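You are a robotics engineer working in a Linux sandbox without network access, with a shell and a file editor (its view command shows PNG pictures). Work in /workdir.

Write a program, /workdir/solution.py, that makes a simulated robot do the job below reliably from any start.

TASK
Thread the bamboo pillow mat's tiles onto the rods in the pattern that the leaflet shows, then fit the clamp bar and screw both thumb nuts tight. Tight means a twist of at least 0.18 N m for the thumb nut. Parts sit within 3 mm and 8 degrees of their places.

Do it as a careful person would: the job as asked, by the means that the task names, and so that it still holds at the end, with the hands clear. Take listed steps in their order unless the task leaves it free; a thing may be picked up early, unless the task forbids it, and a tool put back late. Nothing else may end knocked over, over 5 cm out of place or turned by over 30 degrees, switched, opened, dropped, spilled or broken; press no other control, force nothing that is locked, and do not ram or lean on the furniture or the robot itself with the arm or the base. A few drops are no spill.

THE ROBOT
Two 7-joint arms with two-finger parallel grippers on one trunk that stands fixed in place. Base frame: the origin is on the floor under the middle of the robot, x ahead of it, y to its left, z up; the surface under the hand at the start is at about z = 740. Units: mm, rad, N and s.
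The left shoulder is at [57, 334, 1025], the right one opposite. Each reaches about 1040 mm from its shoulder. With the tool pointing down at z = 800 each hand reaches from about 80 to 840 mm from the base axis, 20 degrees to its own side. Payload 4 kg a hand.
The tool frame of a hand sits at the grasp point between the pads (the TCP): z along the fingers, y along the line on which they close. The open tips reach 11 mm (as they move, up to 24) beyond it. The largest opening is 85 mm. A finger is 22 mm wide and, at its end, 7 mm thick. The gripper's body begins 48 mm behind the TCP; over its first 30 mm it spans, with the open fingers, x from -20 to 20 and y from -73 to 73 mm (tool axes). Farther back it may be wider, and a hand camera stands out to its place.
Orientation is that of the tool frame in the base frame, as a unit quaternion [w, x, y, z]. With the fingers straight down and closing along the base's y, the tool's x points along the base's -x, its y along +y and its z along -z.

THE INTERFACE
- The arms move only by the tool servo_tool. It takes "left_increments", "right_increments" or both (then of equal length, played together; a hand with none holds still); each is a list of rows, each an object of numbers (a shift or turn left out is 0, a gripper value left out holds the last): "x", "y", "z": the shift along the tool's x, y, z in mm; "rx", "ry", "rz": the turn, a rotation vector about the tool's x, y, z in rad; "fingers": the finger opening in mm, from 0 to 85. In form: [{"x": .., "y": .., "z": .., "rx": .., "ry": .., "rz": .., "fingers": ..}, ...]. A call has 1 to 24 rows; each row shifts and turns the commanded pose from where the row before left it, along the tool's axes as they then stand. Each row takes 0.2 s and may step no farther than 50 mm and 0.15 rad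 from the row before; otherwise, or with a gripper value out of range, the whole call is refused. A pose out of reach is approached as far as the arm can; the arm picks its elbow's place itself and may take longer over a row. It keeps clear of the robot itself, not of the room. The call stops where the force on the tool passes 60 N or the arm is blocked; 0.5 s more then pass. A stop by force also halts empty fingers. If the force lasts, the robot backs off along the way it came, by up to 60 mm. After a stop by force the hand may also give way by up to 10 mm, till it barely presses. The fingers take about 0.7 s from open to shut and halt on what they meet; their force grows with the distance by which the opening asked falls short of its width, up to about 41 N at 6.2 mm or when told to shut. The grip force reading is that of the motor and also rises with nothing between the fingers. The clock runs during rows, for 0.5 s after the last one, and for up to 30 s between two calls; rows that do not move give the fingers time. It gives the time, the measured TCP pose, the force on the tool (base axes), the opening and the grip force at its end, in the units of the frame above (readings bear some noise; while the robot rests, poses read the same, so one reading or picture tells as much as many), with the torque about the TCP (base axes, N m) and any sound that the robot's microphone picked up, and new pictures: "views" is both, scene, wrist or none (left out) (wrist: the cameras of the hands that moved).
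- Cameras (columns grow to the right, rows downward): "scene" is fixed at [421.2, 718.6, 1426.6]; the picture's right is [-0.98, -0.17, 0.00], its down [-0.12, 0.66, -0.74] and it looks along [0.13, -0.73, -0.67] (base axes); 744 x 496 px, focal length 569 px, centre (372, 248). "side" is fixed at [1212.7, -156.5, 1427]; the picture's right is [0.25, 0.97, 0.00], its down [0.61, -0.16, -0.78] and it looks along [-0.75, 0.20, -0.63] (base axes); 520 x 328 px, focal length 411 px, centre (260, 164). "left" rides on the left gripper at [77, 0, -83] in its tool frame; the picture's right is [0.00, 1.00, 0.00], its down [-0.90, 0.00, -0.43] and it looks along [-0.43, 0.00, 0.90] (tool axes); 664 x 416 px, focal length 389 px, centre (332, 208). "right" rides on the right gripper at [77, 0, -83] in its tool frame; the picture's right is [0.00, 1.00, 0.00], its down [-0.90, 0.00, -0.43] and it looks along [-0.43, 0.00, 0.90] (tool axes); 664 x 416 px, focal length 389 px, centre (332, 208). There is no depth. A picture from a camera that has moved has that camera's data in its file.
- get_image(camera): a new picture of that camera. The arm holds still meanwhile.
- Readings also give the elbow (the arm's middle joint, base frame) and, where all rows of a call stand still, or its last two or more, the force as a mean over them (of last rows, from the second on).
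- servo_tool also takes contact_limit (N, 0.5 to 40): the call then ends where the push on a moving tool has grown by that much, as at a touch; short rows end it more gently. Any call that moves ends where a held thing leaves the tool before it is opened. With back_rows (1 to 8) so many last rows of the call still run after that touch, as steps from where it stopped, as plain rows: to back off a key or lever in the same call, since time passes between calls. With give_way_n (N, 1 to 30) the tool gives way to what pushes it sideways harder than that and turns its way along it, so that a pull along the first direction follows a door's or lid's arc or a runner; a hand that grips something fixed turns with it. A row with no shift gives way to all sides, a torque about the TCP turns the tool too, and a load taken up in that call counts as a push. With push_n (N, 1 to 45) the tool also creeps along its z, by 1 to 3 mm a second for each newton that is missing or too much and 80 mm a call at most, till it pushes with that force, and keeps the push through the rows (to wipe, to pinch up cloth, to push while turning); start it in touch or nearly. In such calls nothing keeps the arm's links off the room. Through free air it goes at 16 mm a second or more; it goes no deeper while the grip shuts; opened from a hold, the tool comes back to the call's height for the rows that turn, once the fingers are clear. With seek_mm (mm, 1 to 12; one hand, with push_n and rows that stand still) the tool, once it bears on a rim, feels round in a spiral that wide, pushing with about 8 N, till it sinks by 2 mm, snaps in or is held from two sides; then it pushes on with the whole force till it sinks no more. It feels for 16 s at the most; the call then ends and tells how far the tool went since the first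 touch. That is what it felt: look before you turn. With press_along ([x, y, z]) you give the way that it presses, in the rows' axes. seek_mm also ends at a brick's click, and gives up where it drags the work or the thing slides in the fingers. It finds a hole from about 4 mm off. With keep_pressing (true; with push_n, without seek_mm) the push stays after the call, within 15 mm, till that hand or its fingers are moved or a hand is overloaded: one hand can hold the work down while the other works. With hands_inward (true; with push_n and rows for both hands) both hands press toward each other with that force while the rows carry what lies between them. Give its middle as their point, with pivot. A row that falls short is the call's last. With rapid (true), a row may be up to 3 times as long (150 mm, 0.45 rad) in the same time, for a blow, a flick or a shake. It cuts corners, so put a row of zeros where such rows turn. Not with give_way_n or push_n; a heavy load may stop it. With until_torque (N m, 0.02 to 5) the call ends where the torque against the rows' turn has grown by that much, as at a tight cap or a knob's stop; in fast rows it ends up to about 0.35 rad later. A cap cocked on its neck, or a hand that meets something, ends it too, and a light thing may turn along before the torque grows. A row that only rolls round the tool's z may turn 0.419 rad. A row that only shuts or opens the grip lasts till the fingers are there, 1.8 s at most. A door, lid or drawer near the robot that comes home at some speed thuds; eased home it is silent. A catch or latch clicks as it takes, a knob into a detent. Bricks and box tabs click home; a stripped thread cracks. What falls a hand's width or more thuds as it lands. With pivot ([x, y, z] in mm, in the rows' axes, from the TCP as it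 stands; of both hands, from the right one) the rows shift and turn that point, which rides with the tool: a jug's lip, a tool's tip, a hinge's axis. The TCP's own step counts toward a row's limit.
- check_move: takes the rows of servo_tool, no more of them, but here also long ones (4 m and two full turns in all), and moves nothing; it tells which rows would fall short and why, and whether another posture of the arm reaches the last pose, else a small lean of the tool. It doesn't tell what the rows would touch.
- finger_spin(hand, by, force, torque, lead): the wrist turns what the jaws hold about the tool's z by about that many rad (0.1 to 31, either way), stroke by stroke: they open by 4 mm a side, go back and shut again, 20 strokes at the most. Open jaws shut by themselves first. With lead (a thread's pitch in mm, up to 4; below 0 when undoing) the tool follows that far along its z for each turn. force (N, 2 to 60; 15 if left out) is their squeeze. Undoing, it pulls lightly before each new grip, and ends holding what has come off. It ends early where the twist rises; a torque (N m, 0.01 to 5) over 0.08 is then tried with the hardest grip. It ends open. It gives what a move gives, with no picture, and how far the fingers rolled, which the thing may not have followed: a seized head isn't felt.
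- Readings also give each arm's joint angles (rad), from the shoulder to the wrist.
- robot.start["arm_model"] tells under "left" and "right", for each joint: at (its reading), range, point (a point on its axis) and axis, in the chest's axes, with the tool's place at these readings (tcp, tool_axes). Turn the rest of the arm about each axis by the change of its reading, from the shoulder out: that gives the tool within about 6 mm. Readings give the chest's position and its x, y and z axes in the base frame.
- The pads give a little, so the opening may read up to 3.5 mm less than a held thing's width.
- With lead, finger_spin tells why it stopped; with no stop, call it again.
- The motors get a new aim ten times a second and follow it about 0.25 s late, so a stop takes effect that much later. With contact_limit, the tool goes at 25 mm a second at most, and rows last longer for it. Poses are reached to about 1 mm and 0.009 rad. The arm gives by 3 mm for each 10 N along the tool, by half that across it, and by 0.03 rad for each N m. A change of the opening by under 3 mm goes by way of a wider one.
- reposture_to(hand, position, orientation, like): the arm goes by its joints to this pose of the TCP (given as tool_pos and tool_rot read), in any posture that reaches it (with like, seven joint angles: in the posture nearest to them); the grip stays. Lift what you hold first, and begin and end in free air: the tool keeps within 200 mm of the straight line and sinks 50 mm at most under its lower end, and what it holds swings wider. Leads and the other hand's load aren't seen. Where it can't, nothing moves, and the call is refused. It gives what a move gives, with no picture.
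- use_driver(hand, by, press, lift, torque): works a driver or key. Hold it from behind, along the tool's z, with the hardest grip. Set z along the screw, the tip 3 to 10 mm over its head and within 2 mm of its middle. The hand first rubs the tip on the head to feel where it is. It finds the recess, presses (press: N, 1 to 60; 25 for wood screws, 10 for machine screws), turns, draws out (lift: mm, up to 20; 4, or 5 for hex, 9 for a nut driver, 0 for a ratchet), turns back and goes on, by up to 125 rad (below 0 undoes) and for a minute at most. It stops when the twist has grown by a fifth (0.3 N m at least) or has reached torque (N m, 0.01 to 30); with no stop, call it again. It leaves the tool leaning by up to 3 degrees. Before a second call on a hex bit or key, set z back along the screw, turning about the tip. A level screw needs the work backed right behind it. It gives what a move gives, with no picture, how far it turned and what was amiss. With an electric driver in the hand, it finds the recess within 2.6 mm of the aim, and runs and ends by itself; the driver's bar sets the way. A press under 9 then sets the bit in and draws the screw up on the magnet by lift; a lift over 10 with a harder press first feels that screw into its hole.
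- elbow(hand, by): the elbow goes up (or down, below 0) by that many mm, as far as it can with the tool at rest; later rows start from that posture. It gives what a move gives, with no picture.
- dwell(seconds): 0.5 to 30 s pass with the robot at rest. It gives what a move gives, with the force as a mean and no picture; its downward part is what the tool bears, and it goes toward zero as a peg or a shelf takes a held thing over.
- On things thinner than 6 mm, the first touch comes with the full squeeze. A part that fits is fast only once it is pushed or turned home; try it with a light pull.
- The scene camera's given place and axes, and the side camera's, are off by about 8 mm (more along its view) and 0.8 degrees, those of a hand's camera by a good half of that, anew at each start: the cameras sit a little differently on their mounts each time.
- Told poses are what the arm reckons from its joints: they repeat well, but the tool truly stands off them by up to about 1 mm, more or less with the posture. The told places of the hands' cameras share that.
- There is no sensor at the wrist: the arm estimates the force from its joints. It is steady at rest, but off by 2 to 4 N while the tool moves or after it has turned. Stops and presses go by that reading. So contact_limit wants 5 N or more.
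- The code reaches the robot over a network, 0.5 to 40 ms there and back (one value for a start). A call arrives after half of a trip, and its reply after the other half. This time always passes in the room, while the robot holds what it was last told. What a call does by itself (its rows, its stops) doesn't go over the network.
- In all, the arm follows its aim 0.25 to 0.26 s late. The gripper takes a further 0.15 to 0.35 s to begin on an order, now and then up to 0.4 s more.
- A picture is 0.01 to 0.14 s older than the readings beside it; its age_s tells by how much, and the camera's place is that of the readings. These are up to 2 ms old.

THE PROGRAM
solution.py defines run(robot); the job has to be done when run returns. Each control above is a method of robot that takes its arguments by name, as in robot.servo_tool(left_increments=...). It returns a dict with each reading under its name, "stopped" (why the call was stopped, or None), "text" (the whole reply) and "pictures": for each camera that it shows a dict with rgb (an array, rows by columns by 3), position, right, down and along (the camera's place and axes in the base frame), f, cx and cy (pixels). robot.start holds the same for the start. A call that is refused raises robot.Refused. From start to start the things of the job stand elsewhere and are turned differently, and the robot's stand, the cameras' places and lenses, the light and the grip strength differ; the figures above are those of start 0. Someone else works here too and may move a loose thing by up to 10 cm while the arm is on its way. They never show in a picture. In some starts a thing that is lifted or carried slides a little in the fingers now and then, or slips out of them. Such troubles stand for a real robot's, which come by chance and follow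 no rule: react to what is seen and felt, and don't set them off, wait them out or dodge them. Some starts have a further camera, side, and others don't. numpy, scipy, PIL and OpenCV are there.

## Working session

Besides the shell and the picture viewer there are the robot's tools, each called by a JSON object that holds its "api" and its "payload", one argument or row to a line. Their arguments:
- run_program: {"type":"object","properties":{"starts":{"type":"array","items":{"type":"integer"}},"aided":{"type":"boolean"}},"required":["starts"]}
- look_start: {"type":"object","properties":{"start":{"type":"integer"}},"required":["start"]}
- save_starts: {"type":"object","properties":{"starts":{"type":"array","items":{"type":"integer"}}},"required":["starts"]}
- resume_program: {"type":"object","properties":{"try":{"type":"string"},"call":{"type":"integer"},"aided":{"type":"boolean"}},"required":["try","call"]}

Start 0 reads:
t: 0.0
left_tool_pos: [466.2, 278.5, 1088.9]
left_tool_rot: [0.001, 0.001, 1.0, 0.0]
left_contact_force: [0.0, 0.0, 0.0]
left_wrist_torque: [0.0, 0.0, 0.0]
left_width: 85.3
left_grip_force: 0.0
left_joint angles: [-0.625, 0.44, -1.161, 1.428, 0.401, 1.531, 2.627]
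left_elbow: [195.9, 439.1, 1408.0]
right_tool_pos: [506.4, -196.7, 1007.8]
right_tool_rot: [0.001, 0.0, 1.0, 0.0]
right_contact_force: [0.0, 0.0, 0.0]
right_wrist_torque: [0.0, 0.0, 0.0]
right_width: 85.3
right_grip_force: 0.0
right_joint angles: [-0.241, 0.548, -0.876, 1.45, 0.426, 1.34, 2.484]
right_elbow: [267.0, -388.9, 1387.1]
chest position: [-0.1, -0.1, 1025.0]
chest axes: [[1.0, 0.0, 0.0], [0.0, 1.0, 0.0], [0.0, 0.0, 1.0]]
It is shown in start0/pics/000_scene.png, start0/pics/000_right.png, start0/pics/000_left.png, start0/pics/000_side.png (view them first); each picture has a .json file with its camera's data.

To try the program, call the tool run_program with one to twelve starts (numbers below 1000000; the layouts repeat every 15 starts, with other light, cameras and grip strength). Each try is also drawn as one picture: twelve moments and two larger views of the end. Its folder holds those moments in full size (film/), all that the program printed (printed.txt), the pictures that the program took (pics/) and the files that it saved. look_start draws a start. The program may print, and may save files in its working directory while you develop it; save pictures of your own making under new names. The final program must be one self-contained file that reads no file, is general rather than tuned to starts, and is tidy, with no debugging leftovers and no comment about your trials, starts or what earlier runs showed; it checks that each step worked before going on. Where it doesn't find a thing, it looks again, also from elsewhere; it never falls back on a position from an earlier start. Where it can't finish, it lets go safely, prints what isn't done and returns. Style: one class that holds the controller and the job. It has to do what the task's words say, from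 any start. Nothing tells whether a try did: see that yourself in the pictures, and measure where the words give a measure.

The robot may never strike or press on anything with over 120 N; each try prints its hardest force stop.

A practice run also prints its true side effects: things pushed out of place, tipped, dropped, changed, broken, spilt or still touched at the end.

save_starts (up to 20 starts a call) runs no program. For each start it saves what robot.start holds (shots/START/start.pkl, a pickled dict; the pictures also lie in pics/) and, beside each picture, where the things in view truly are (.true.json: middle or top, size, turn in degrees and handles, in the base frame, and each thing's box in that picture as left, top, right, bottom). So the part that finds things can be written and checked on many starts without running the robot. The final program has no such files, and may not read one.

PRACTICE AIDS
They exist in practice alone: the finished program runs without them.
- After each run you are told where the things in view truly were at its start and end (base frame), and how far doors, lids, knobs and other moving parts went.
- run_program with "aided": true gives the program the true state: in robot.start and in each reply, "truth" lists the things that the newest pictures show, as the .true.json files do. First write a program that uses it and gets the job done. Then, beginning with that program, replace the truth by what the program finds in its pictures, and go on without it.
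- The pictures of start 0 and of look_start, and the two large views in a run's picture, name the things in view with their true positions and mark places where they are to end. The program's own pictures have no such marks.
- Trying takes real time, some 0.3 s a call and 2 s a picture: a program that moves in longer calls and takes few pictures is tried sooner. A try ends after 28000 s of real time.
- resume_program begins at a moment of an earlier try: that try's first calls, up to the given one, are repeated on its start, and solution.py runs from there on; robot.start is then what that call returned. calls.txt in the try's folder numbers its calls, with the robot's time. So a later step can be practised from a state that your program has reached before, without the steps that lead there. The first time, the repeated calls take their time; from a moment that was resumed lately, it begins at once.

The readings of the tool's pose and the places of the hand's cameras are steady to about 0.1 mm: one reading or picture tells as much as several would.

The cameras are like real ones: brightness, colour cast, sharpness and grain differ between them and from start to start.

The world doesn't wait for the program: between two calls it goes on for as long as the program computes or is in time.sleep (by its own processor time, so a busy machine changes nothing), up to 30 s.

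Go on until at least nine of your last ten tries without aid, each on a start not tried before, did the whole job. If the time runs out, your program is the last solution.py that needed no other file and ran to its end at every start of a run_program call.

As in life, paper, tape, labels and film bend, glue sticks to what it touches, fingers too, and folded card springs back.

```bash
cd /workdir; ls -laR . | head -50; cat start0/pics/*.json; nproc; free -g; python3 -c "import cv2, scipy, numpy; print(cv2.__version__, scipy.__version__, numpy.__version__)"
```

```text
.:
total 16
drwxr-xr-x  4 agent agent 4096 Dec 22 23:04 .
drwxr-xr-x 22 root  root  4096 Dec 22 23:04 ..
drwxr-xr-x  2 agent agent 4096 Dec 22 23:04 pics
drwxr-xr-x  3 agent agent 4096 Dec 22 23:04 start0

./pics:
total 8
drwxr-xr-x 2 agent agent 4096 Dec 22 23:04 .
drwxr-xr-x 4 agent agent 4096 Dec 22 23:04 ..

./start0:
total 12
drwxr-xr-x 3 agent agent 4096 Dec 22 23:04 .
drwxr-xr-x 4 agent agent 4096 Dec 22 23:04 ..
drwxr-xr-x 2 agent agent 4096 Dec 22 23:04 pics

./start0/pics:
total 1496
drwxr-xr-x 2 agent agent   4096 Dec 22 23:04 .
drwxr-xr-x 3 agent agent   4096 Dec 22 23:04 ..
-rw-r--r-- 1 agent agent    195 Jan  1  1970 000_left.json
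-rw-r--r-- 1 agent agent 364094 Jan  1  1970 000_left.png
-rw-r--r-- 1 agent agent    196 Jan  1  1970 000_right.json
-rw-r--r-- 1 agent agent 325758 Jan  1  1970 000_right.png
-rw-r--r-- 1 agent agent    197 Jan  1  1970 000_scene.json
-rw-r--r-- 1 agent agent 542156 Jan  1  1970 000_scene.png
-rw-r--r-- 1 agent agent    197 Jan  1  1970 000_side.json
-rw-r--r-- 1 agent agent 268476 Jan  1  1970 000_side.png
{"position": [389.7, 279.4, 1170.9], "right": [0.0025, 1.0, -0.0003], "down": [0.9021, -0.0021, 0.4317], "along": [0.4317, -0.0013, -0.9021], "f": 388.7, "cx": 332.0, "cy": 208.0, "age_s": 0.042}{"position": [429.6, -196.3, 1090.9], "right": [0.0009, 1.0, -0.0003], "down": [0.9017, -0.0007, 0.4325], "along": [0.4325, -0.0007, -0.9017], "f": 388.7, "cx": 332.0, "cy": 208.0, "age_s": 0.022}{"position": [421.2, 718.6, 1426.6], "right": [-0.9847, -0.1745, 0.0], "down": [-0.1173, 0.6616, -0.7406], "along": [0.1293, -0.7293, -0.6719], "f": 569.4, "cx": 372.0, "cy": 248.0, "age_s": 0.038}{"position": [1212.7, -156.5, 1427.0], "right": [0.2541, 0.9672, 0.0], "down": [0.6096, -0.1602, -0.7763], "along": [-0.7508, 0.1973, -0.6303], "f": 411.3, "cx": 260.0, "cy": 164.0, "age_s": 0.037}2
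               total        used        free      shared  buff/cache   available
Mem:               3           0           3           0           0           3
Swap:              0           0           0
4.12.0 1.16.1 2.3.5
```

View /workdir/start0/pics/000_scene.png

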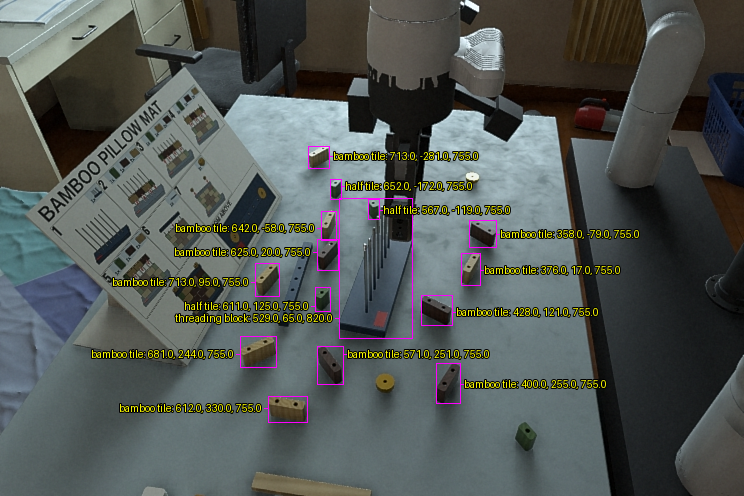

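View /workdir/start0/pics/000_right.png

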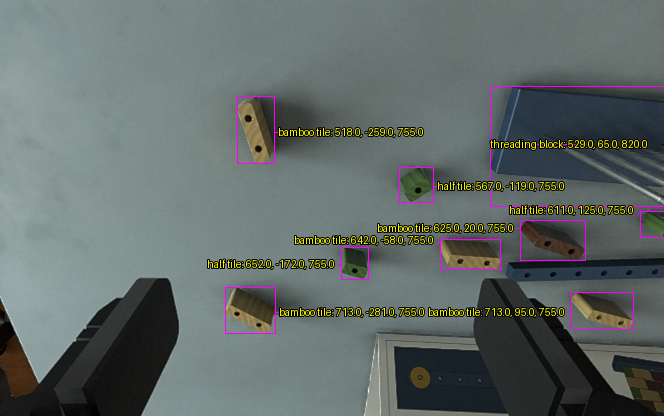

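View /workdir/start0/pics/000_left.png

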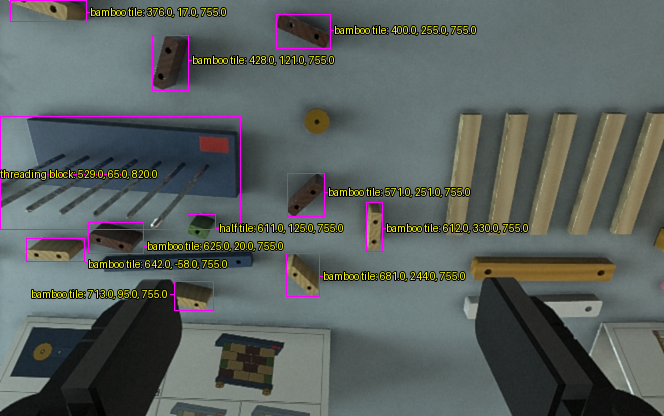

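View /workdir/start0/pics/000_side.png

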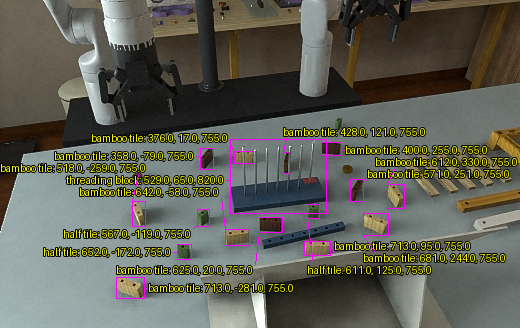

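{"api": "save_starts", "payload": {
  "starts": [0,1,2,3,4,5,6,7,8,9,10,11,12,13,14]
}}

```text
shots/0: start.pkl, pics/000_scene.true.json, pics/000_right.true.json, pics/000_left.true.json, pics/000_side.true.json
shots/1: start.pkl, pics/000_scene.true.json, pics/000_right.true.json, pics/000_left.true.json, pics/000_side.true.json
shots/2: start.pkl, pics/000_scene.true.json, pics/000_right.true.json, pics/000_left.true.json, pics/000_side.true.json
shots/3: start.pkl, pics/000_scene.true.json, pics/000_right.true.json, pics/000_left.true.json, pics/000_side.true.json
shots/4: start.pkl, pics/000_scene.true.json, pics/000_right.true.json, pics/000_left.true.json, pics/000_side.true.json
shots/5: start.pkl, pics/000_scene.true.json, pics/000_right.true.json, pics/000_left.true.json, pics/000_side.true.json
shots/6: start.pkl, pics/000_scene.true.json, pics/000_right.true.json, pics/000_left.true.json, pics/000_side.true.json
shots/7: start.pkl, pics/000_scene.true.json, pics/000_right.true.json, pics/000_left.true.json, pics/000_side.true.json
shots/8: start.pkl, pics/000_scene.true.json, pics/000_right.true.json, pics/000_left.true.json, pics/000_side.true.json
shots/9: start.pkl, pics/000_scene.true.json, pics/000_right.true.json, pics/000_left.true.json, pics/000_side.true.json
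shots/10: start.pkl, pics/000_scene.true.json, pics/000_right.true.json, pics/000_left.true.json, pics/000_side.true.json
shots/11: start.pkl, pics/000_scene.true.json, pics/000_right.true.json, pics/000_left.true.json, pics/000_side.true.json
shots/12: start.pkl, pics/000_scene.true.json, pics/000_right.true.json, pics/000_left.true.json, pics/000_side.true.json
shots/13: start.pkl, pics/000_scene.true.json, pics/000_right.true.json, pics/000_left.true.json, pics/000_side.true.json
shots/14: start.pkl, pics/000_scene.true.json, pics/000_right.true.json, pics/000_left.true.json, pics/000_side.true.json
```

```bash
cd /workdir; ls shots/0 shots/0/pics; cat shots/0/pics/000_scene.true.json; echo; python3 -c "
import pickle
d=pickle.load(open('shots/0/start.pkl','rb'))
for k,v in d.items():
    if k=='pictures':
        for c,p in v.items(): print(c,{a:(b.shape if hasattr(b,'shape') else b) for a,b in p.items()})
    else: print(k,repr(v))
"
```

```text
shots/0:
pics
start.pkl

shots/0/pics:
000_left.json
000_left.png
000_left.true.json
000_right.json
000_right.png
000_right.true.json
000_scene.json
000_scene.png
000_scene.true.json
000_side.json
000_side.png
000_side.true.json
{"time_s": 0.0, "things": [{"name": "threading block", "centre": [529.0, 65.0, 820.0], "size": [220.0, 75.0, 160.0], "yaw": -95.0, "tilt": 0, "foot_top_z": [740.0, 900.0], "box": [339, 198, 412, 338]}, {"name": "bamboo tile", "centre": [713.0, 95.0, 755.0], "size": [50.0, 13.0, 30.0], "yaw": -107.0, "tilt": 0, "foot_top_z": [740.0, 770.0], "box": [255, 263, 279, 296]}, {"name": "bamboo tile", "centre": [358.0, -79.0, 755.0], "size": [50.0, 13.0, 30.0], "yaw": 144.0, "tilt": 0, "foot_top_z": [740.0, 770.0], "box": [469, 220, 496, 247]}, {"name": "bamboo tile", "centre": [681.0, 244.0, 755.0], "size":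 [50.0, 13.0, 30.0], "yaw": 40.0, "tilt": 0, "foot_top_z": [740.0, 770.0], "box": [240, 336, 276, 367]}, {"name": "half tile", "centre": [567.0, -119.0, 755.0], "size": [24.0, 13.0, 30.0], "yaw": -54.0, "tilt": 0, "foot_top_z": [740.0, 770.0], "box": [368, 199, 379, 219]}, {"name": "bamboo tile", "centre": [428.0, 121.0, 755.0], "size": [50.0, 13.0, 30.0], "yaw": 154.0, "tilt": 0, "foot_top_z": [740.0, 770.0], "box": [421, 295, 452, 325]}, {"name": "bamboo tile", "centre": [571.0, 251.0, 755.0], "size": [50.0, 13.0, 30.0], "yaw": -46.0, "tilt": 0, "foot_top_z": [740.0, 770.0], "box": [317, 346, 343, 384]}, {"name": "bamboo tile", "centre": [713.0, -281.0, 755.0], "size": [50.0, 13.0, 30.0], "yaw": 55.0, "tilt": 0, "foot_top_z": [740.0, 770.0], "box": [308, 146, 329, 168]}, {"name": "half tile", "centre": [611.0, 125.0, 755.0], "size": [24.0, 13.0, 30.0], "yaw": 68.0, "tilt": 0, "foot_top_z": [740.0, 770.0], "box": [315, 287, 330, 311]}, {"name": "bamboo tile", "centre": [612.0, 330.0, 755.0], "size": [50.0, 13.0, 30.0], "yaw": -2.0, "tilt": 0, "foot_top_z": [740.0, 770.0], "box": [268, 396, 307, 422]}, {"name": "bamboo tile", "centre": [625.0, 20.0, 755.0], "size": [50.0, 13.0, 30.0], "yaw": -109.0, "tilt": 0, "foot_top_z": [740.0, 770.0], "box": [317, 239, 338, 270]}, {"name": "bamboo tile", "centre": [642.0, -58.0, 755.0], "size": [50.0, 13.0, 30.0], "yaw": -94.0, "tilt": 0, "foot_top_z": [740.0, 770.0], "box": [321, 211, 336, 240]}, {"name": "half tile", "centre": [652.0, -172.0, 755.0], "size": [24.0, 13.0, 30.0], "yaw": 72.0, "tilt": 0, "foot_top_z": [740.0, 770.0], "box": [330, 179, 341, 199]}, {"name": "bamboo tile", "centre": [376.0, 17.0, 755.0], "size": [50.0, 13.0, 30.0], "yaw": -109.0, "tilt": 0, "foot_top_z": [740.0, 770.0], "box": [461, 253, 480, 285]}, {"name":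 "bamboo tile", "centre": [518.0, -259.0, 755.0], "size": [50.0, 13.0, 30.0], "yaw": -166.0, "tilt": 0, "foot_top_z": [740.0, 770.0]}, {"name": "bamboo tile", "centre": [400.0, 255.0, 755.0], "size": [50.0, 13.0, 30.0], "yaw": -113.0, "tilt": 0, "foot_top_z": [740.0, 770.0], "box": [436, 363, 460, 403]}]}
stopped None
text 't: 0.0\nleft_tool_pos: [466.2, 278.5, 1088.9]\nleft_tool_rot: [0.001, 0.001, 1.0, 0.0]\nleft_contact_force: [0.0, 0.0, 0.0]\nleft_wrist_torque: [0.0, 0.0, 0.0]\nleft_width: 85.3\nleft_grip_force: 0.0\nleft_joint angles: [-0.625, 0.44, -1.161, 1.428, 0.401, 1.531, 2.627]\nleft_elbow: [195.9, 439.1, 1408.0]\nright_tool_pos: [506.4, -196.7, 1007.8]\nright_tool_rot: [0.001, 0.0, 1.0, 0.0]\nright_contact_force: [0.0, 0.0, 0.0]\nright_wrist_torque: [0.0, 0.0, 0.0]\nright_width: 85.3\nright_grip_force: 0.0\nright_joint angles: [-0.241, 0.548, -0.876, 1.45, 0.426, 1.34, 2.484]\nright_elbow: [267.0, -388.9, 1387.1]\nchest position: [-0.1, -0.1, 1025.0]\nchest axes: [[1.0, 0.0, 0.0], [0.0, 1.0, 0.0], [0.0, 0.0, 1.0]]'
t 0.0
left_tool_pos [466.2, 278.5, 1088.9]
left_tool_rot [0.001, 0.001, 1.0, 0.0]
left_contact_force [0.0, 0.0, 0.0]
left_wrist_torque [0.0, 0.0, 0.0]
left_width 85.3
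left_grip_force 0.0
left_joint angles [-0.625, 0.44, -1.161, 1.428, 0.401, 1.531, 2.627]
left_elbow [195.9, 439.1, 1408.0]
right_tool_pos [506.4, -196.7, 1007.8]
right_tool_rot [0.001, 0.0, 1.0, 0.0]
right_contact_force [0.0, 0.0, 0.0]
right_wrist_torque [0.0, 0.0, 0.0]
right_width 85.3
right_grip_force 0.0
right_joint angles [-0.241, 0.548, -0.876, 1.45, 0.426, 1.34, 2.484]
right_elbow [267.0, -388.9, 1387.1]
chest position [-0.1, -0.1, 1025.0]
chest axes [[1.0, 0.0, 0.0], [0.0, 1.0, 0.0], [0.0, 0.0, 1.0]]
scene {'position': (3,), 'right': (3,), 'down': (3,), 'along': (3,), 'f': 569.4, 'cx': 372.0, 'cy': 248.0, 'age_s': 0.038, 'rgb': (496, 744, 3)}
right {'position': (3,), 'right': (3,), 'down': (3,), 'along': (3,), 'f': 388.7, 'cx': 332.0, 'cy': 208.0, 'age_s': 0.022, 'rgb': (416, 664, 3)}
left {'position': (3,), 'right': (3,), 'down': (3,), 'along': (3,), 'f': 388.7, 'cx': 332.0, 'cy': 208.0, 'age_s': 0.042, 'rgb': (416, 664, 3)}
side {'position': (3,), 'right': (3,), 'down': (3,), 'along': (3,), 'f': 411.3, 'cx': 260.0, 'cy': 164.0, 'age_s': 0.037, 'rgb': (328, 520, 3)}
arm_model {'left': {'at': [-0.62465, 0.43965, -1.16152, 1.42768, 0.4016, 1.53083, 2.62759], 'range': [[-3.05433, 3.05433], [-2.19911, 2.19911], [-3.05433, 3.05433], [0.03491, 2.53073], [-3.05433, 3.05433], [-2.04204, 2.04204], [-3.05433, 3.05433]], 'point': [[60.0, 330.0, -128.4], [56.9, 334.4, 0.0], [125.8, 391.9, 190.4], [195.6, 439.1, 383.2], [374.0, 331.3, 377.7], [466.0, 279.0, 373.6], [466.1, 278.7, 206.1]], 'axis': [[0.0, 0.0, -1.0], [-0.5848, 0.8112, 0.0], [0.3453, 0.2489, 0.9049], [0.4406, 0.8083, -0.3905], [0.8694, -0.4926, -0.0386], [0.4929, 0.8701, 0.0], [0.0012, -0.0007, -1.0]], 'slides': [False, False, False, False, False, False, False], 'tcp': [466.3, 278.6, 64.1], 'tool_axes': [[-1.0,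 0.0014, -0.0012], [0.0014, 1.0, -0.0007], [0.0012, -0.0007, -1.0]]}, 'right': {'at': [-0.24173, 0.54786, -0.87581, 1.4495, 0.42516, 1.33989, 2.48343], 'range': [[-3.05433, 3.05433], [-2.19911, 2.19911], [-3.05433, 3.05433], [0.03491, 2.53073], [-3.05433, 3.05433], [-2.04204, 2.04204], [-3.05433, 3.05433]], 'point': [[60.0, -330.0, -128.4], [58.7, -335.2, 0.0], [163.6, -367.6, 179.6], [266.9, -388.9, 361.7], [424.4, -259.9, 316.8], [505.9, -196.7, 292.6], [506.1, -196.6, 125.2]], 'axis': [[0.0, 0.0, 1.0], [0.2393, 0.9709, 0.0], [-0.5057, 0.1247, -0.8536], [-0.4833, 0.7787, 0.4001], [-0.7705, -0.5953, 0.2279], [-0.6117, 0.7911, -0.0017], [-0.0019, 0.0007, 1.0]], 'slides': [False, False, False, False, False, False, False], 'tcp': [506.4, -196.7, -16.9], 'tool_axes': [[-1.0, 0.0, -0.0019], [0.0, 1.0, -0.0007], [0.0019, -0.0007, -1.0]]}}
```

```bash
cd /workdir; mkdir -p v; python3 -c "
from PIL import Image
for g in range(3):
    W=Image.new('RGB',(744*2,496*3))
    for i in range(5):
        W.paste(Image.open(f'shots/{g*5+i}/pics/000_scene.png'),((i%2)*744,(i//2)*496))
    W.save(f'v/scenes{g}.png')
"
```

```text
(no output)
```

View /workdir/v/scenes0.png

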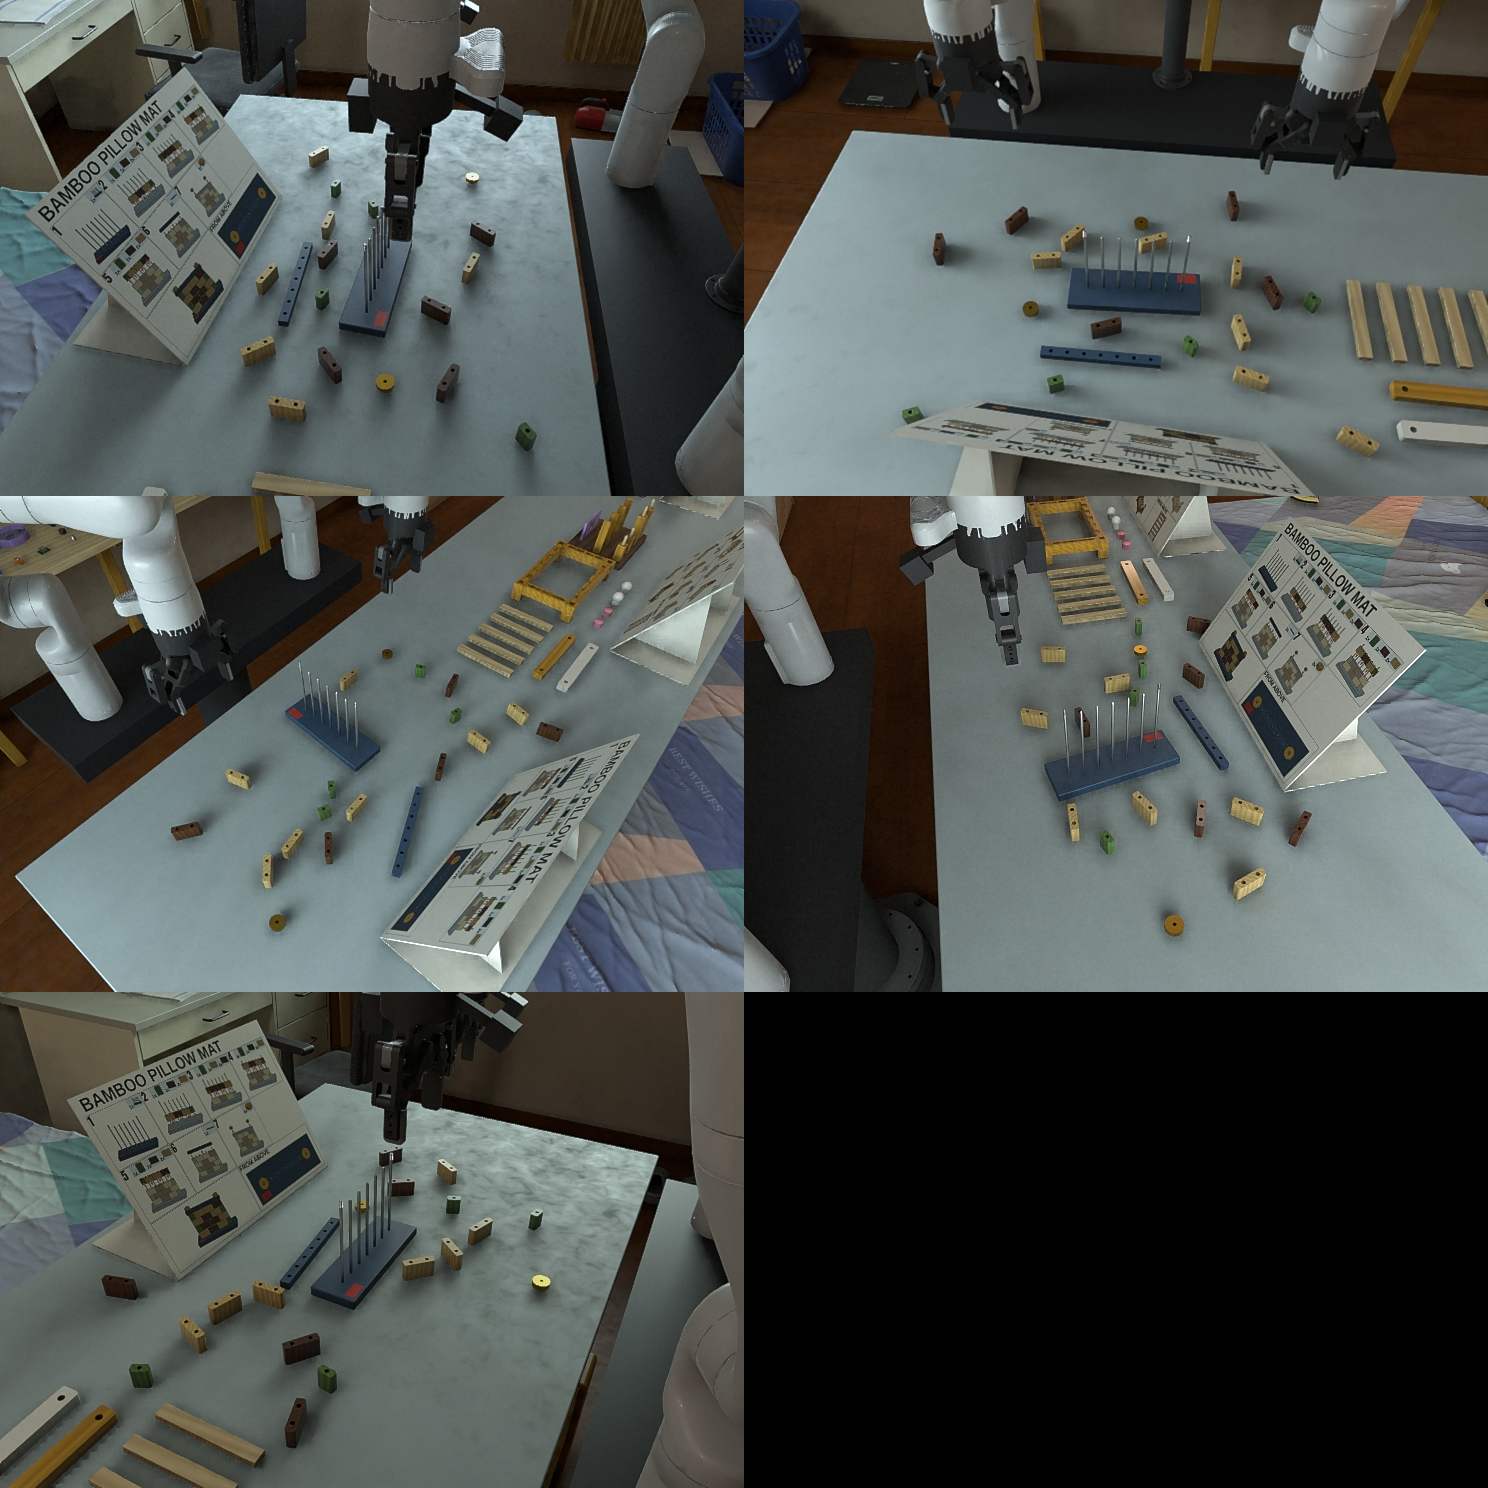

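View /workdir/v/scenes1.png

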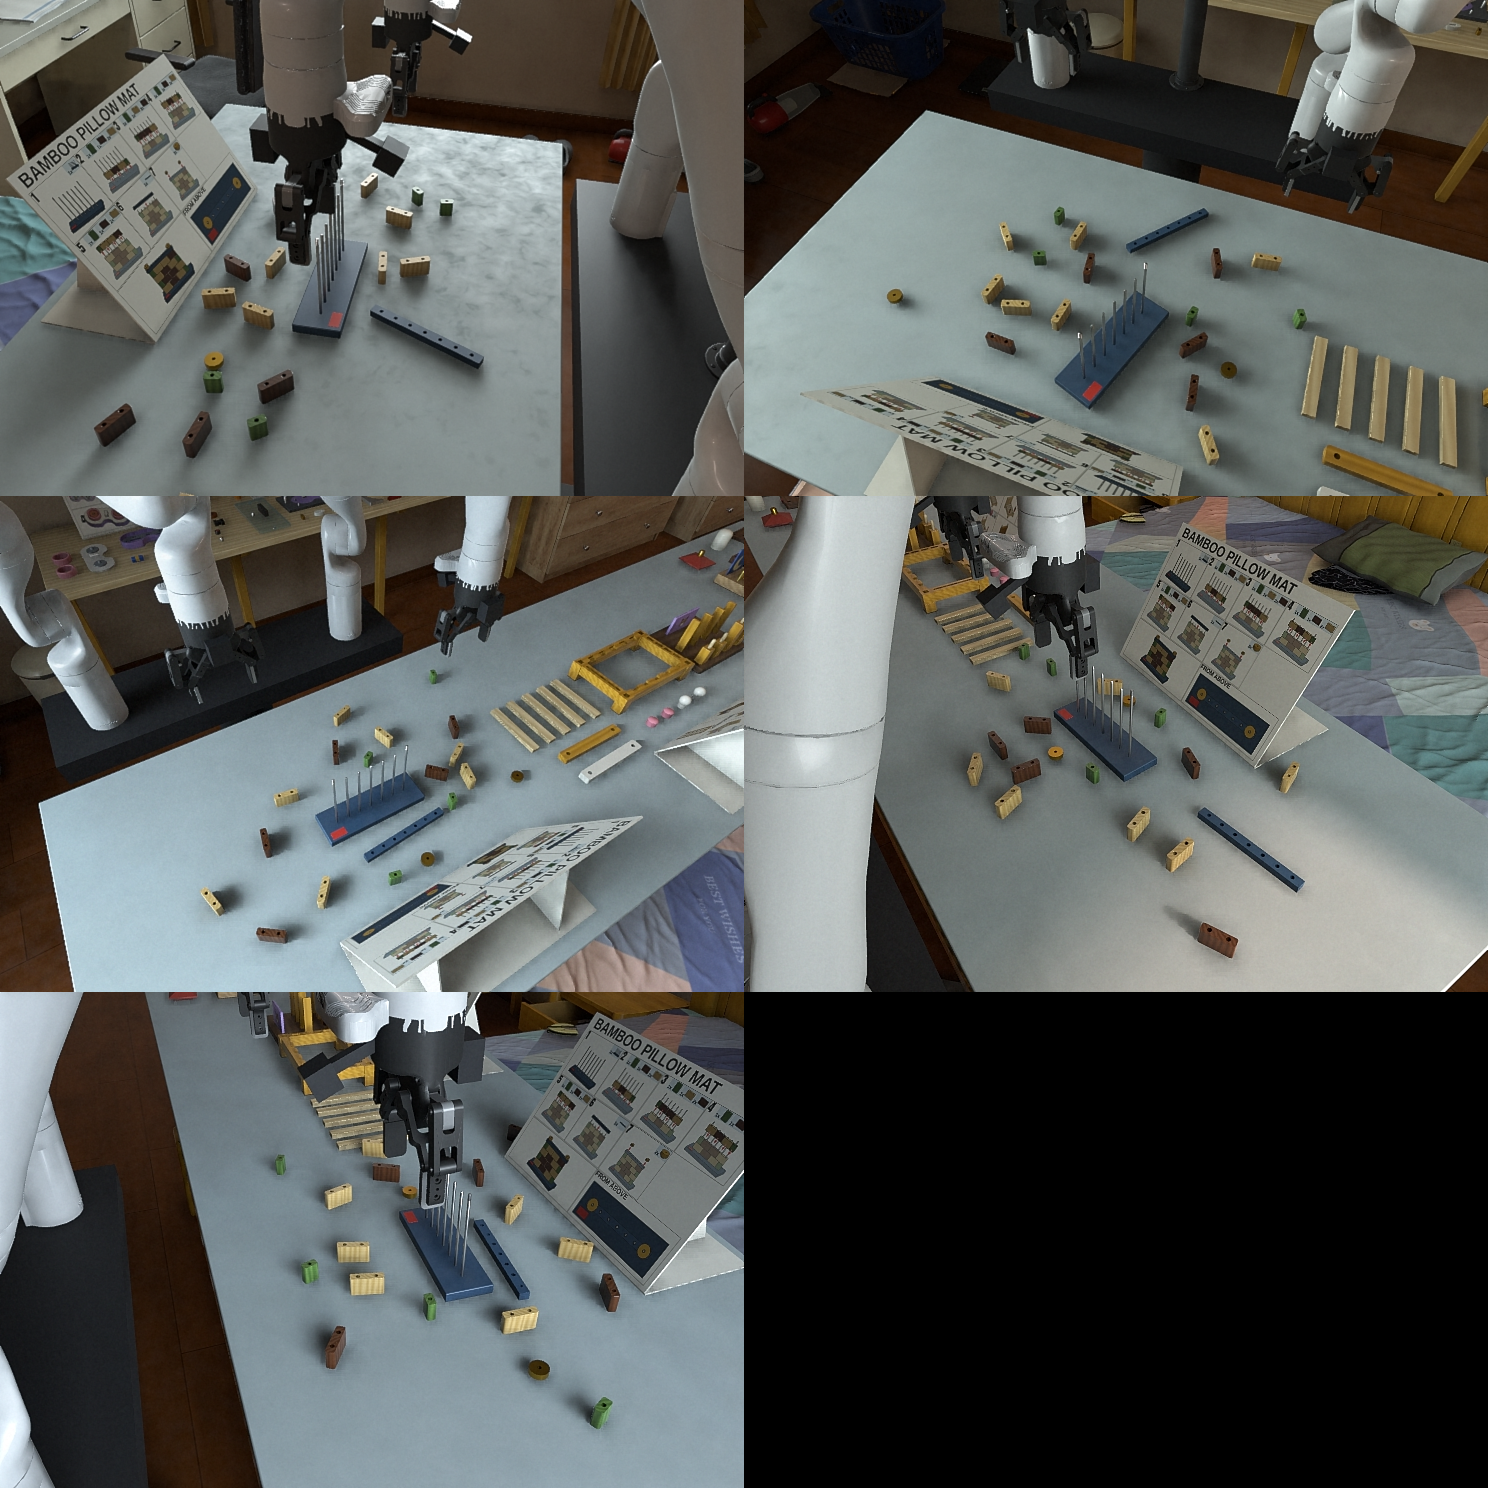

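View /workdir/v/scenes2.png

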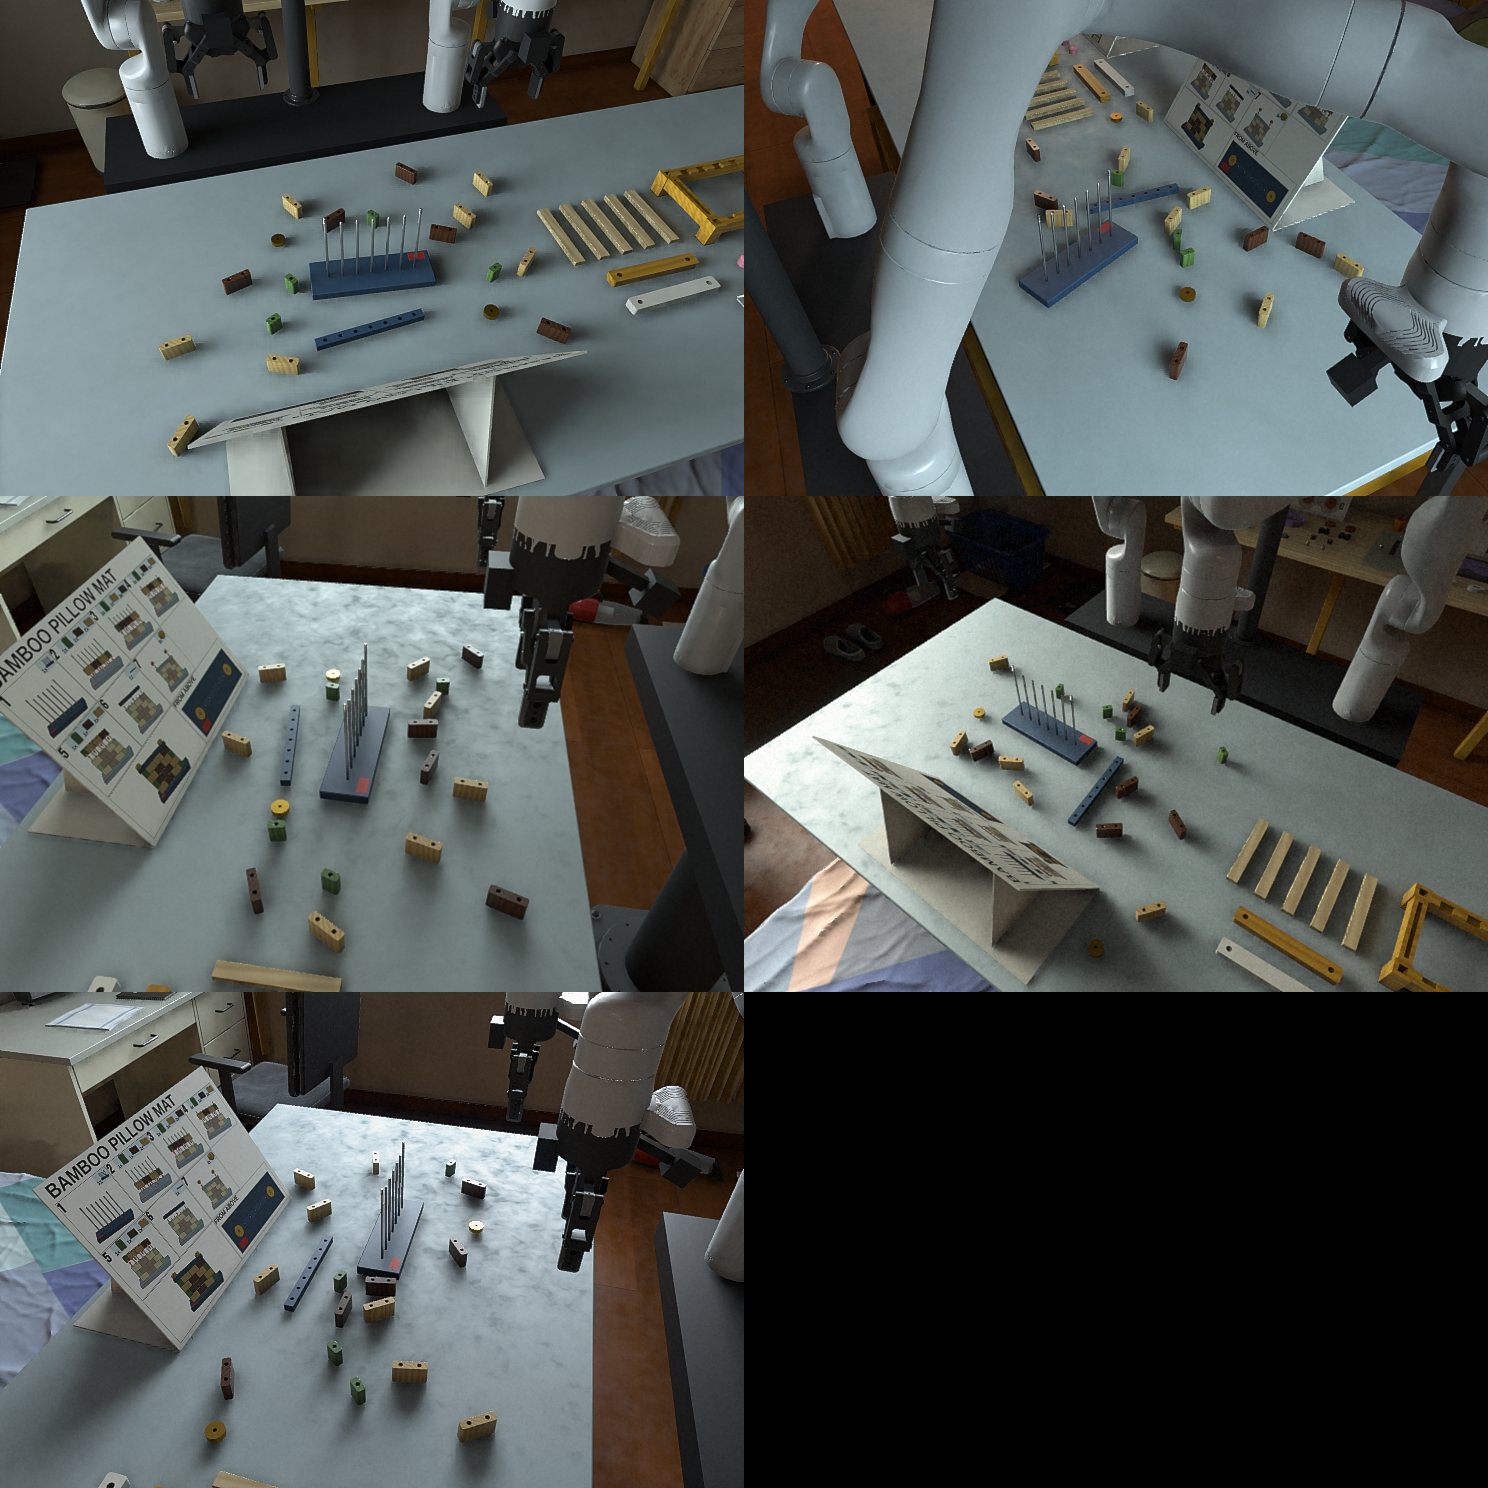

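```bash
cd /workdir; cat > tools_truth.py <<'E'
import json,glob,pickle
def truth(s):
    T={}
    for f in glob.glob(f'shots/{s}/pics/*.true.json'):
        for t in json.load(open(f))['things']:
            T[(t['name'],tuple(t.get('centre',t.get('top'))))]=t
    return list(T.values())
if __name__=='__main__':
    for s in range(15):
        d=pickle.load(open(f'shots/{s}/start.pkl','rb'))
        print('---',s,d['left_tool_pos'],d['right_tool_pos'],d['chest position'],d['chest axes'][0],list(d['pictures']),[ (p['f'],p['rgb'].shape) for p in d['pictures'].values()])
        for t in sorted(truth(s),key=lambda t:t['name']):
            print('  ',t['name'],t.get('centre'),t['size'],t['yaw'],{k:v for k,v in t.items() if k not in('name','centre','size','yaw','box','tilt','foot_top_z')})
E
python3 tools_truth.py > v/truth.txt; grep -v "tile" v/truth.txt; grep -c tile v/truth.txt
```

```text
--- 0 [466.2, 278.5, 1088.9] [506.4, -196.7, 1007.8] [-0.1, -0.1, 1025.0] [1.0, 0.0, 0.0] ['scene', 'right', 'left', 'side'] [(569.4, (496, 744, 3)), (388.7, (416, 664, 3)), (388.7, (416, 664, 3)), (411.3, (328, 520, 3))]
   threading block [529.0, 65.0, 820.0] [220.0, 75.0, 160.0] -95.0 {}
--- 1 [514.7, 174.6, 1034.2] [477.1, -260.5, 1049.2] [-0.1, 0.0, 1024.7] [1.0, -0.0002, 0.0] ['scene', 'right', 'left', 'side'] [(606.8, (496, 744, 3)), (388.7, (416, 664, 3)), (388.7, (416, 664, 3)), (410.1, (328, 520, 3))]
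   threading block [541.0, -38.0, 820.0] [220.0, 75.0, 160.0] -88.0 {}
--- 2 [520.6, 154.0, 1014.9] [464.1, -283.5, 1024.8] [0.0, 0.0, 1024.9] [1.0, -0.0002, 0.0] ['scene', 'right', 'left', 'side'] [(515.3, (496, 744, 3)), (388.7, (416, 664, 3)), (388.7, (416, 664, 3)), (433.8, (328, 520, 3))]
   threading block [513.0, -65.0, 820.0] [220.0, 75.0, 160.0] -5.0 {}
--- 3 [494.8, 224.9, 1018.6] [443.9, -118.8, 1076.3] [0.1, 0.0, 1024.8] [1.0, -0.0002, 0.0] ['scene', 'right', 'left', 'side'] [(581.2, (496, 744, 3)), (388.7, (416, 664, 3)), (388.7, (416, 664, 3)), (336.2, (328, 520, 3))]
   threading block [589.0, -62.0, 820.0] [220.0, 75.0, 160.0] -171.0 {}
--- 4 [411.5, 205.1, 1091.0] [510.1, -186.3, 1001.9] [-0.0, 0.0, 1024.8] [1.0, 0.0, 0.0] ['scene', 'right', 'left', 'side'] [(660.3, (496, 744, 3)), (388.7, (416, 664, 3)), (388.7, (416, 664, 3)), (450.6, (328, 520, 3))]
   threading block [550.0, 45.0, 820.0] [220.0, 75.0, 160.0] -90.0 {}
--- 5 [503.6, 204.2, 1039.7] [487.2, -239.7, 986.7] [0.1, 0.1, 1024.8] [1.0, -0.0002, 0.0] ['scene', 'right', 'left', 'side'] [(649.9, (496, 744, 3)), (388.7, (416, 664, 3)), (388.7, (416, 664, 3)), (402.6, (328, 520, 3))]
   threading block [556.0, -28.0, 820.0] [220.0, 75.0, 160.0] -87.0 {}
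--- 6 [502.2, 345.3, 989.9] [443.0, -122.9, 1070.2] [-0.1, 0.2, 1024.9] [1.0, -0.0002, 0.0] ['scene', 'right', 'left', 'side'] [(539.2, (496, 744, 3)), (388.7, (416, 664, 3)), (388.7, (416, 664, 3)), (450.6, (328, 520, 3))]
   threading block [726.0, 104.0, 820.0] [220.0, 75.0, 160.0] 163.0 {}
--- 7 [517.8, 354.9, 993.7] [447.9, -103.9, 1044.8] [-0.2, 0.0, 1024.7] [1.0, 0.0, 0.0] ['scene', 'right', 'left', 'side'] [(472.6, (496, 744, 3)), (388.7, (416, 664, 3)), (388.7, (416, 664, 3)), (450.6, (328, 520, 3))]
   threading block [615.0, 77.0, 820.0] [220.0, 75.0, 160.0] 89.0 {}
--- 8 [486.1, 312.0, 992.5] [454.0, -75.4, 1024.4] [0.1, -0.0, 1024.8] [1.0, 0.0, 0.0] ['scene', 'right', 'left', 'side'] [(562.4, (496, 744, 3)), (388.7, (416, 664, 3)), (388.7, (416, 664, 3)), (417.0, (328, 520, 3))]
   threading block [581.0, 17.0, 820.0] [220.0, 75.0, 160.0] -87.0 {}
--- 9 [415.0, 198.1, 1077.9] [471.5, -270.4, 1085.6] [0.0, -0.0, 1024.7] [1.0, -0.0002, 0.0] ['scene', 'right', 'left', 'side'] [(681.4, (496, 744, 3)), (388.7, (416, 664, 3)), (388.7, (416, 664, 3)), (383.0, (328, 520, 3))]
   threading block [643.0, 7.0, 820.0] [220.0, 75.0, 160.0] -93.0 {}
--- 10 [489.3, 236.6, 1042.2] [423.3, -180.5, 1087.0] [0.1, 0.1, 1025.0] [1.0, 0.0, 0.0] ['scene', 'right', 'left', 'side'] [(558.7, (496, 744, 3)), (388.7, (416, 664, 3)), (388.7, (416, 664, 3)), (450.6, (328, 520, 3))]
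   threading block [549.0, 3.0, 820.0] [220.0, 75.0, 160.0] -98.0 {}
--- 11 [446.6, 310.7, 1046.3] [462.3, -583.4, 1051.1] [-0.1, 0.1, 1024.6] [1.0, -0.0002, 0.0] ['scene', 'right', 'left', 'side'] [(681.4, (496, 744, 3)), (388.7, (416, 664, 3)), (388.7, (416, 664, 3)), (276.2, (328, 520, 3))]
   threading block [403.0, 28.0, 820.0] [220.0, 75.0, 160.0] -159.0 {}
--- 12 [473.4, 267.7, 1063.9] [510.6, -186.4, 1002.0] [0.1, 0.0, 1024.6] [1.0, -0.0002, 0.0] ['scene', 'right', 'left', 'side'] [(578.5, (496, 744, 3)), (388.7, (416, 664, 3)), (388.7, (416, 664, 3)), (450.6, (328, 520, 3))]
   threading block [681.0, 36.0, 820.0] [220.0, 75.0, 160.0] -91.0 {}
--- 13 [532.4, 107.8, 1025.5] [516.4, -497.8, 1004.5] [0.2, -0.0, 1024.8] [1.0, 0.0, 0.0] ['scene', 'right', 'left', 'side'] [(480.6, (496, 744, 3)), (388.7, (416, 664, 3)), (388.7, (416, 664, 3)), (450.6, (328, 520, 3))]
   threading block [535.0, -213.0, 820.0] [220.0, 75.0, 160.0] -91.0 {}
--- 14 [373.9, 41.6, 1019.8] [463.3, -284.7, 1017.4] [0.0, 0.1, 1024.9] [1.0, -0.0002, 0.0] ['scene', 'right', 'left', 'side'] [(583.1, (496, 744, 3)), (388.7, (416, 664, 3)), (388.7, (416, 664, 3)), (358.9, (328, 520, 3))]
   threading block [648.0, -240.0, 820.0] [220.0, 75.0, 160.0] -88.0 {}
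225
```

{"api": "look_start", "payload": {
  "start": 4
}}

```text
t: 0.0
left_tool_pos: [411.5, 205.1, 1091.0]
left_tool_rot: [-0.001, 0.001, 1.0, 0.002]
left_contact_force: [0.0, 0.0, 0.0]
left_wrist_torque: [0.0, 0.0, 0.0]
left_width: 85.1
left_grip_force: 0.1
left_joint angles: [-0.515, 0.328, -1.171, 1.527, 0.304, 1.491, 2.48]
left_elbow: [169.0, 402.0, 1425.0]
right_tool_pos: [510.1, -186.3, 1001.9]
right_tool_rot: [-0.001, 0.0, 1.0, 0.001]
right_contact_force: [0.0, 0.0, 0.0]
right_wrist_torque: [0.0, 0.0, 0.0]
right_width: 85.1
right_grip_force: 0.2
right_joint angles: [-0.206, 0.565, -0.855, 1.436, 0.428, 1.333, 2.468]
right_elbow: [275.0, -381.9, 1383.2]
chest position: [-0.0, 0.0, 1024.8]
chest axes: [[1.0, 0.0, 0.0], [0.0, 1.0, 0.0], [0.0, 0.0, 1.0]]
pictures: runs/002_start4/pics/000_scene.png, runs/002_start4/pics/000_right.png, runs/002_start4/pics/000_left.png, runs/002_start4/pics/000_side.png
```

View /workdir/runs/002_start4/pics/000_scene.png

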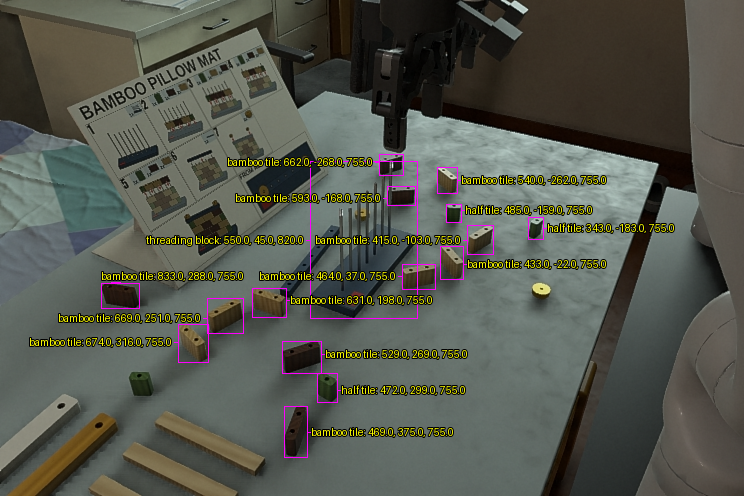

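```bash
cd /workdir; python3 -c "
from PIL import Image
im=Image.open('shots/4/pics/000_scene.png').crop((50,10,350,310)).resize((1500,1500),Image.LANCZOS); im.save('v/a.png')
import json
from tools_truth import truth
import numpy as np
import matplotlib
"; python3 - <<'E'
import sys
sys.path.insert(0,'/workdir')
import os; os.chdir('/workdir')
from tools_truth import truth
import numpy as np
for s in range(15):
    T=truth(s)
    P=np.array([t['centre'][:2] for t in T if 'tile' in t['name']])
    D=np.linalg.norm(P[:,None]-P[None],axis=2)+np.eye(len(P))*999
    print(s,len(P),sum(t['name']=='half tile' for t in T),P.min(0),P.max(0),D.min().round(), set(t['foot_top_z'][0] for t in T))
E
```

```text
0 15 3 [ 358. -281.] [713. 330.] 80.0 {740.0}
1 15 3 [ 337. -384.] [794. 296.] 66.0 {740.0}
2 15 3 [ 449. -414.] [880. 223.] 52.0 {740.0}
3 15 3 [ 477. -337.] [866. 281.] 51.0 {740.0}
4 15 3 [ 343. -268.] [833. 375.] 64.0 {740.0}
5 15 3 [ 406. -317.] [750. 306.] 53.0 {740.0}
6 15 3 [ 460. -177.] [832. 388.] 61.0 {740.0}
7 15 3 [ 363. -269.] [772. 419.] 62.0 {740.0}
8 15 3 [ 349. -404.] [779. 271.] 67.0 {740.0}
9 15 3 [ 423. -355.] [930. 333.] 78.0 {740.0}
10 15 3 [ 309. -340.] [765. 293.] 68.0 {740.0}
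11 15 3 [ 385. -245.] [801. 409.] 50.0 {740.0}
12 15 3 [ 447. -261.] [876. 369.] 63.0 {740.0}
13 15 3 [ 354. -467.] [759. 194.] 54.0 {740.0}
14 15 3 [ 436. -488.] [872. 145.] 53.0 {740.0}Traceback (most recent call last):
  File "<string>", line 7, in <module>
    import matplotlib
ModuleNotFoundError: No module named 'matplotlib'
```

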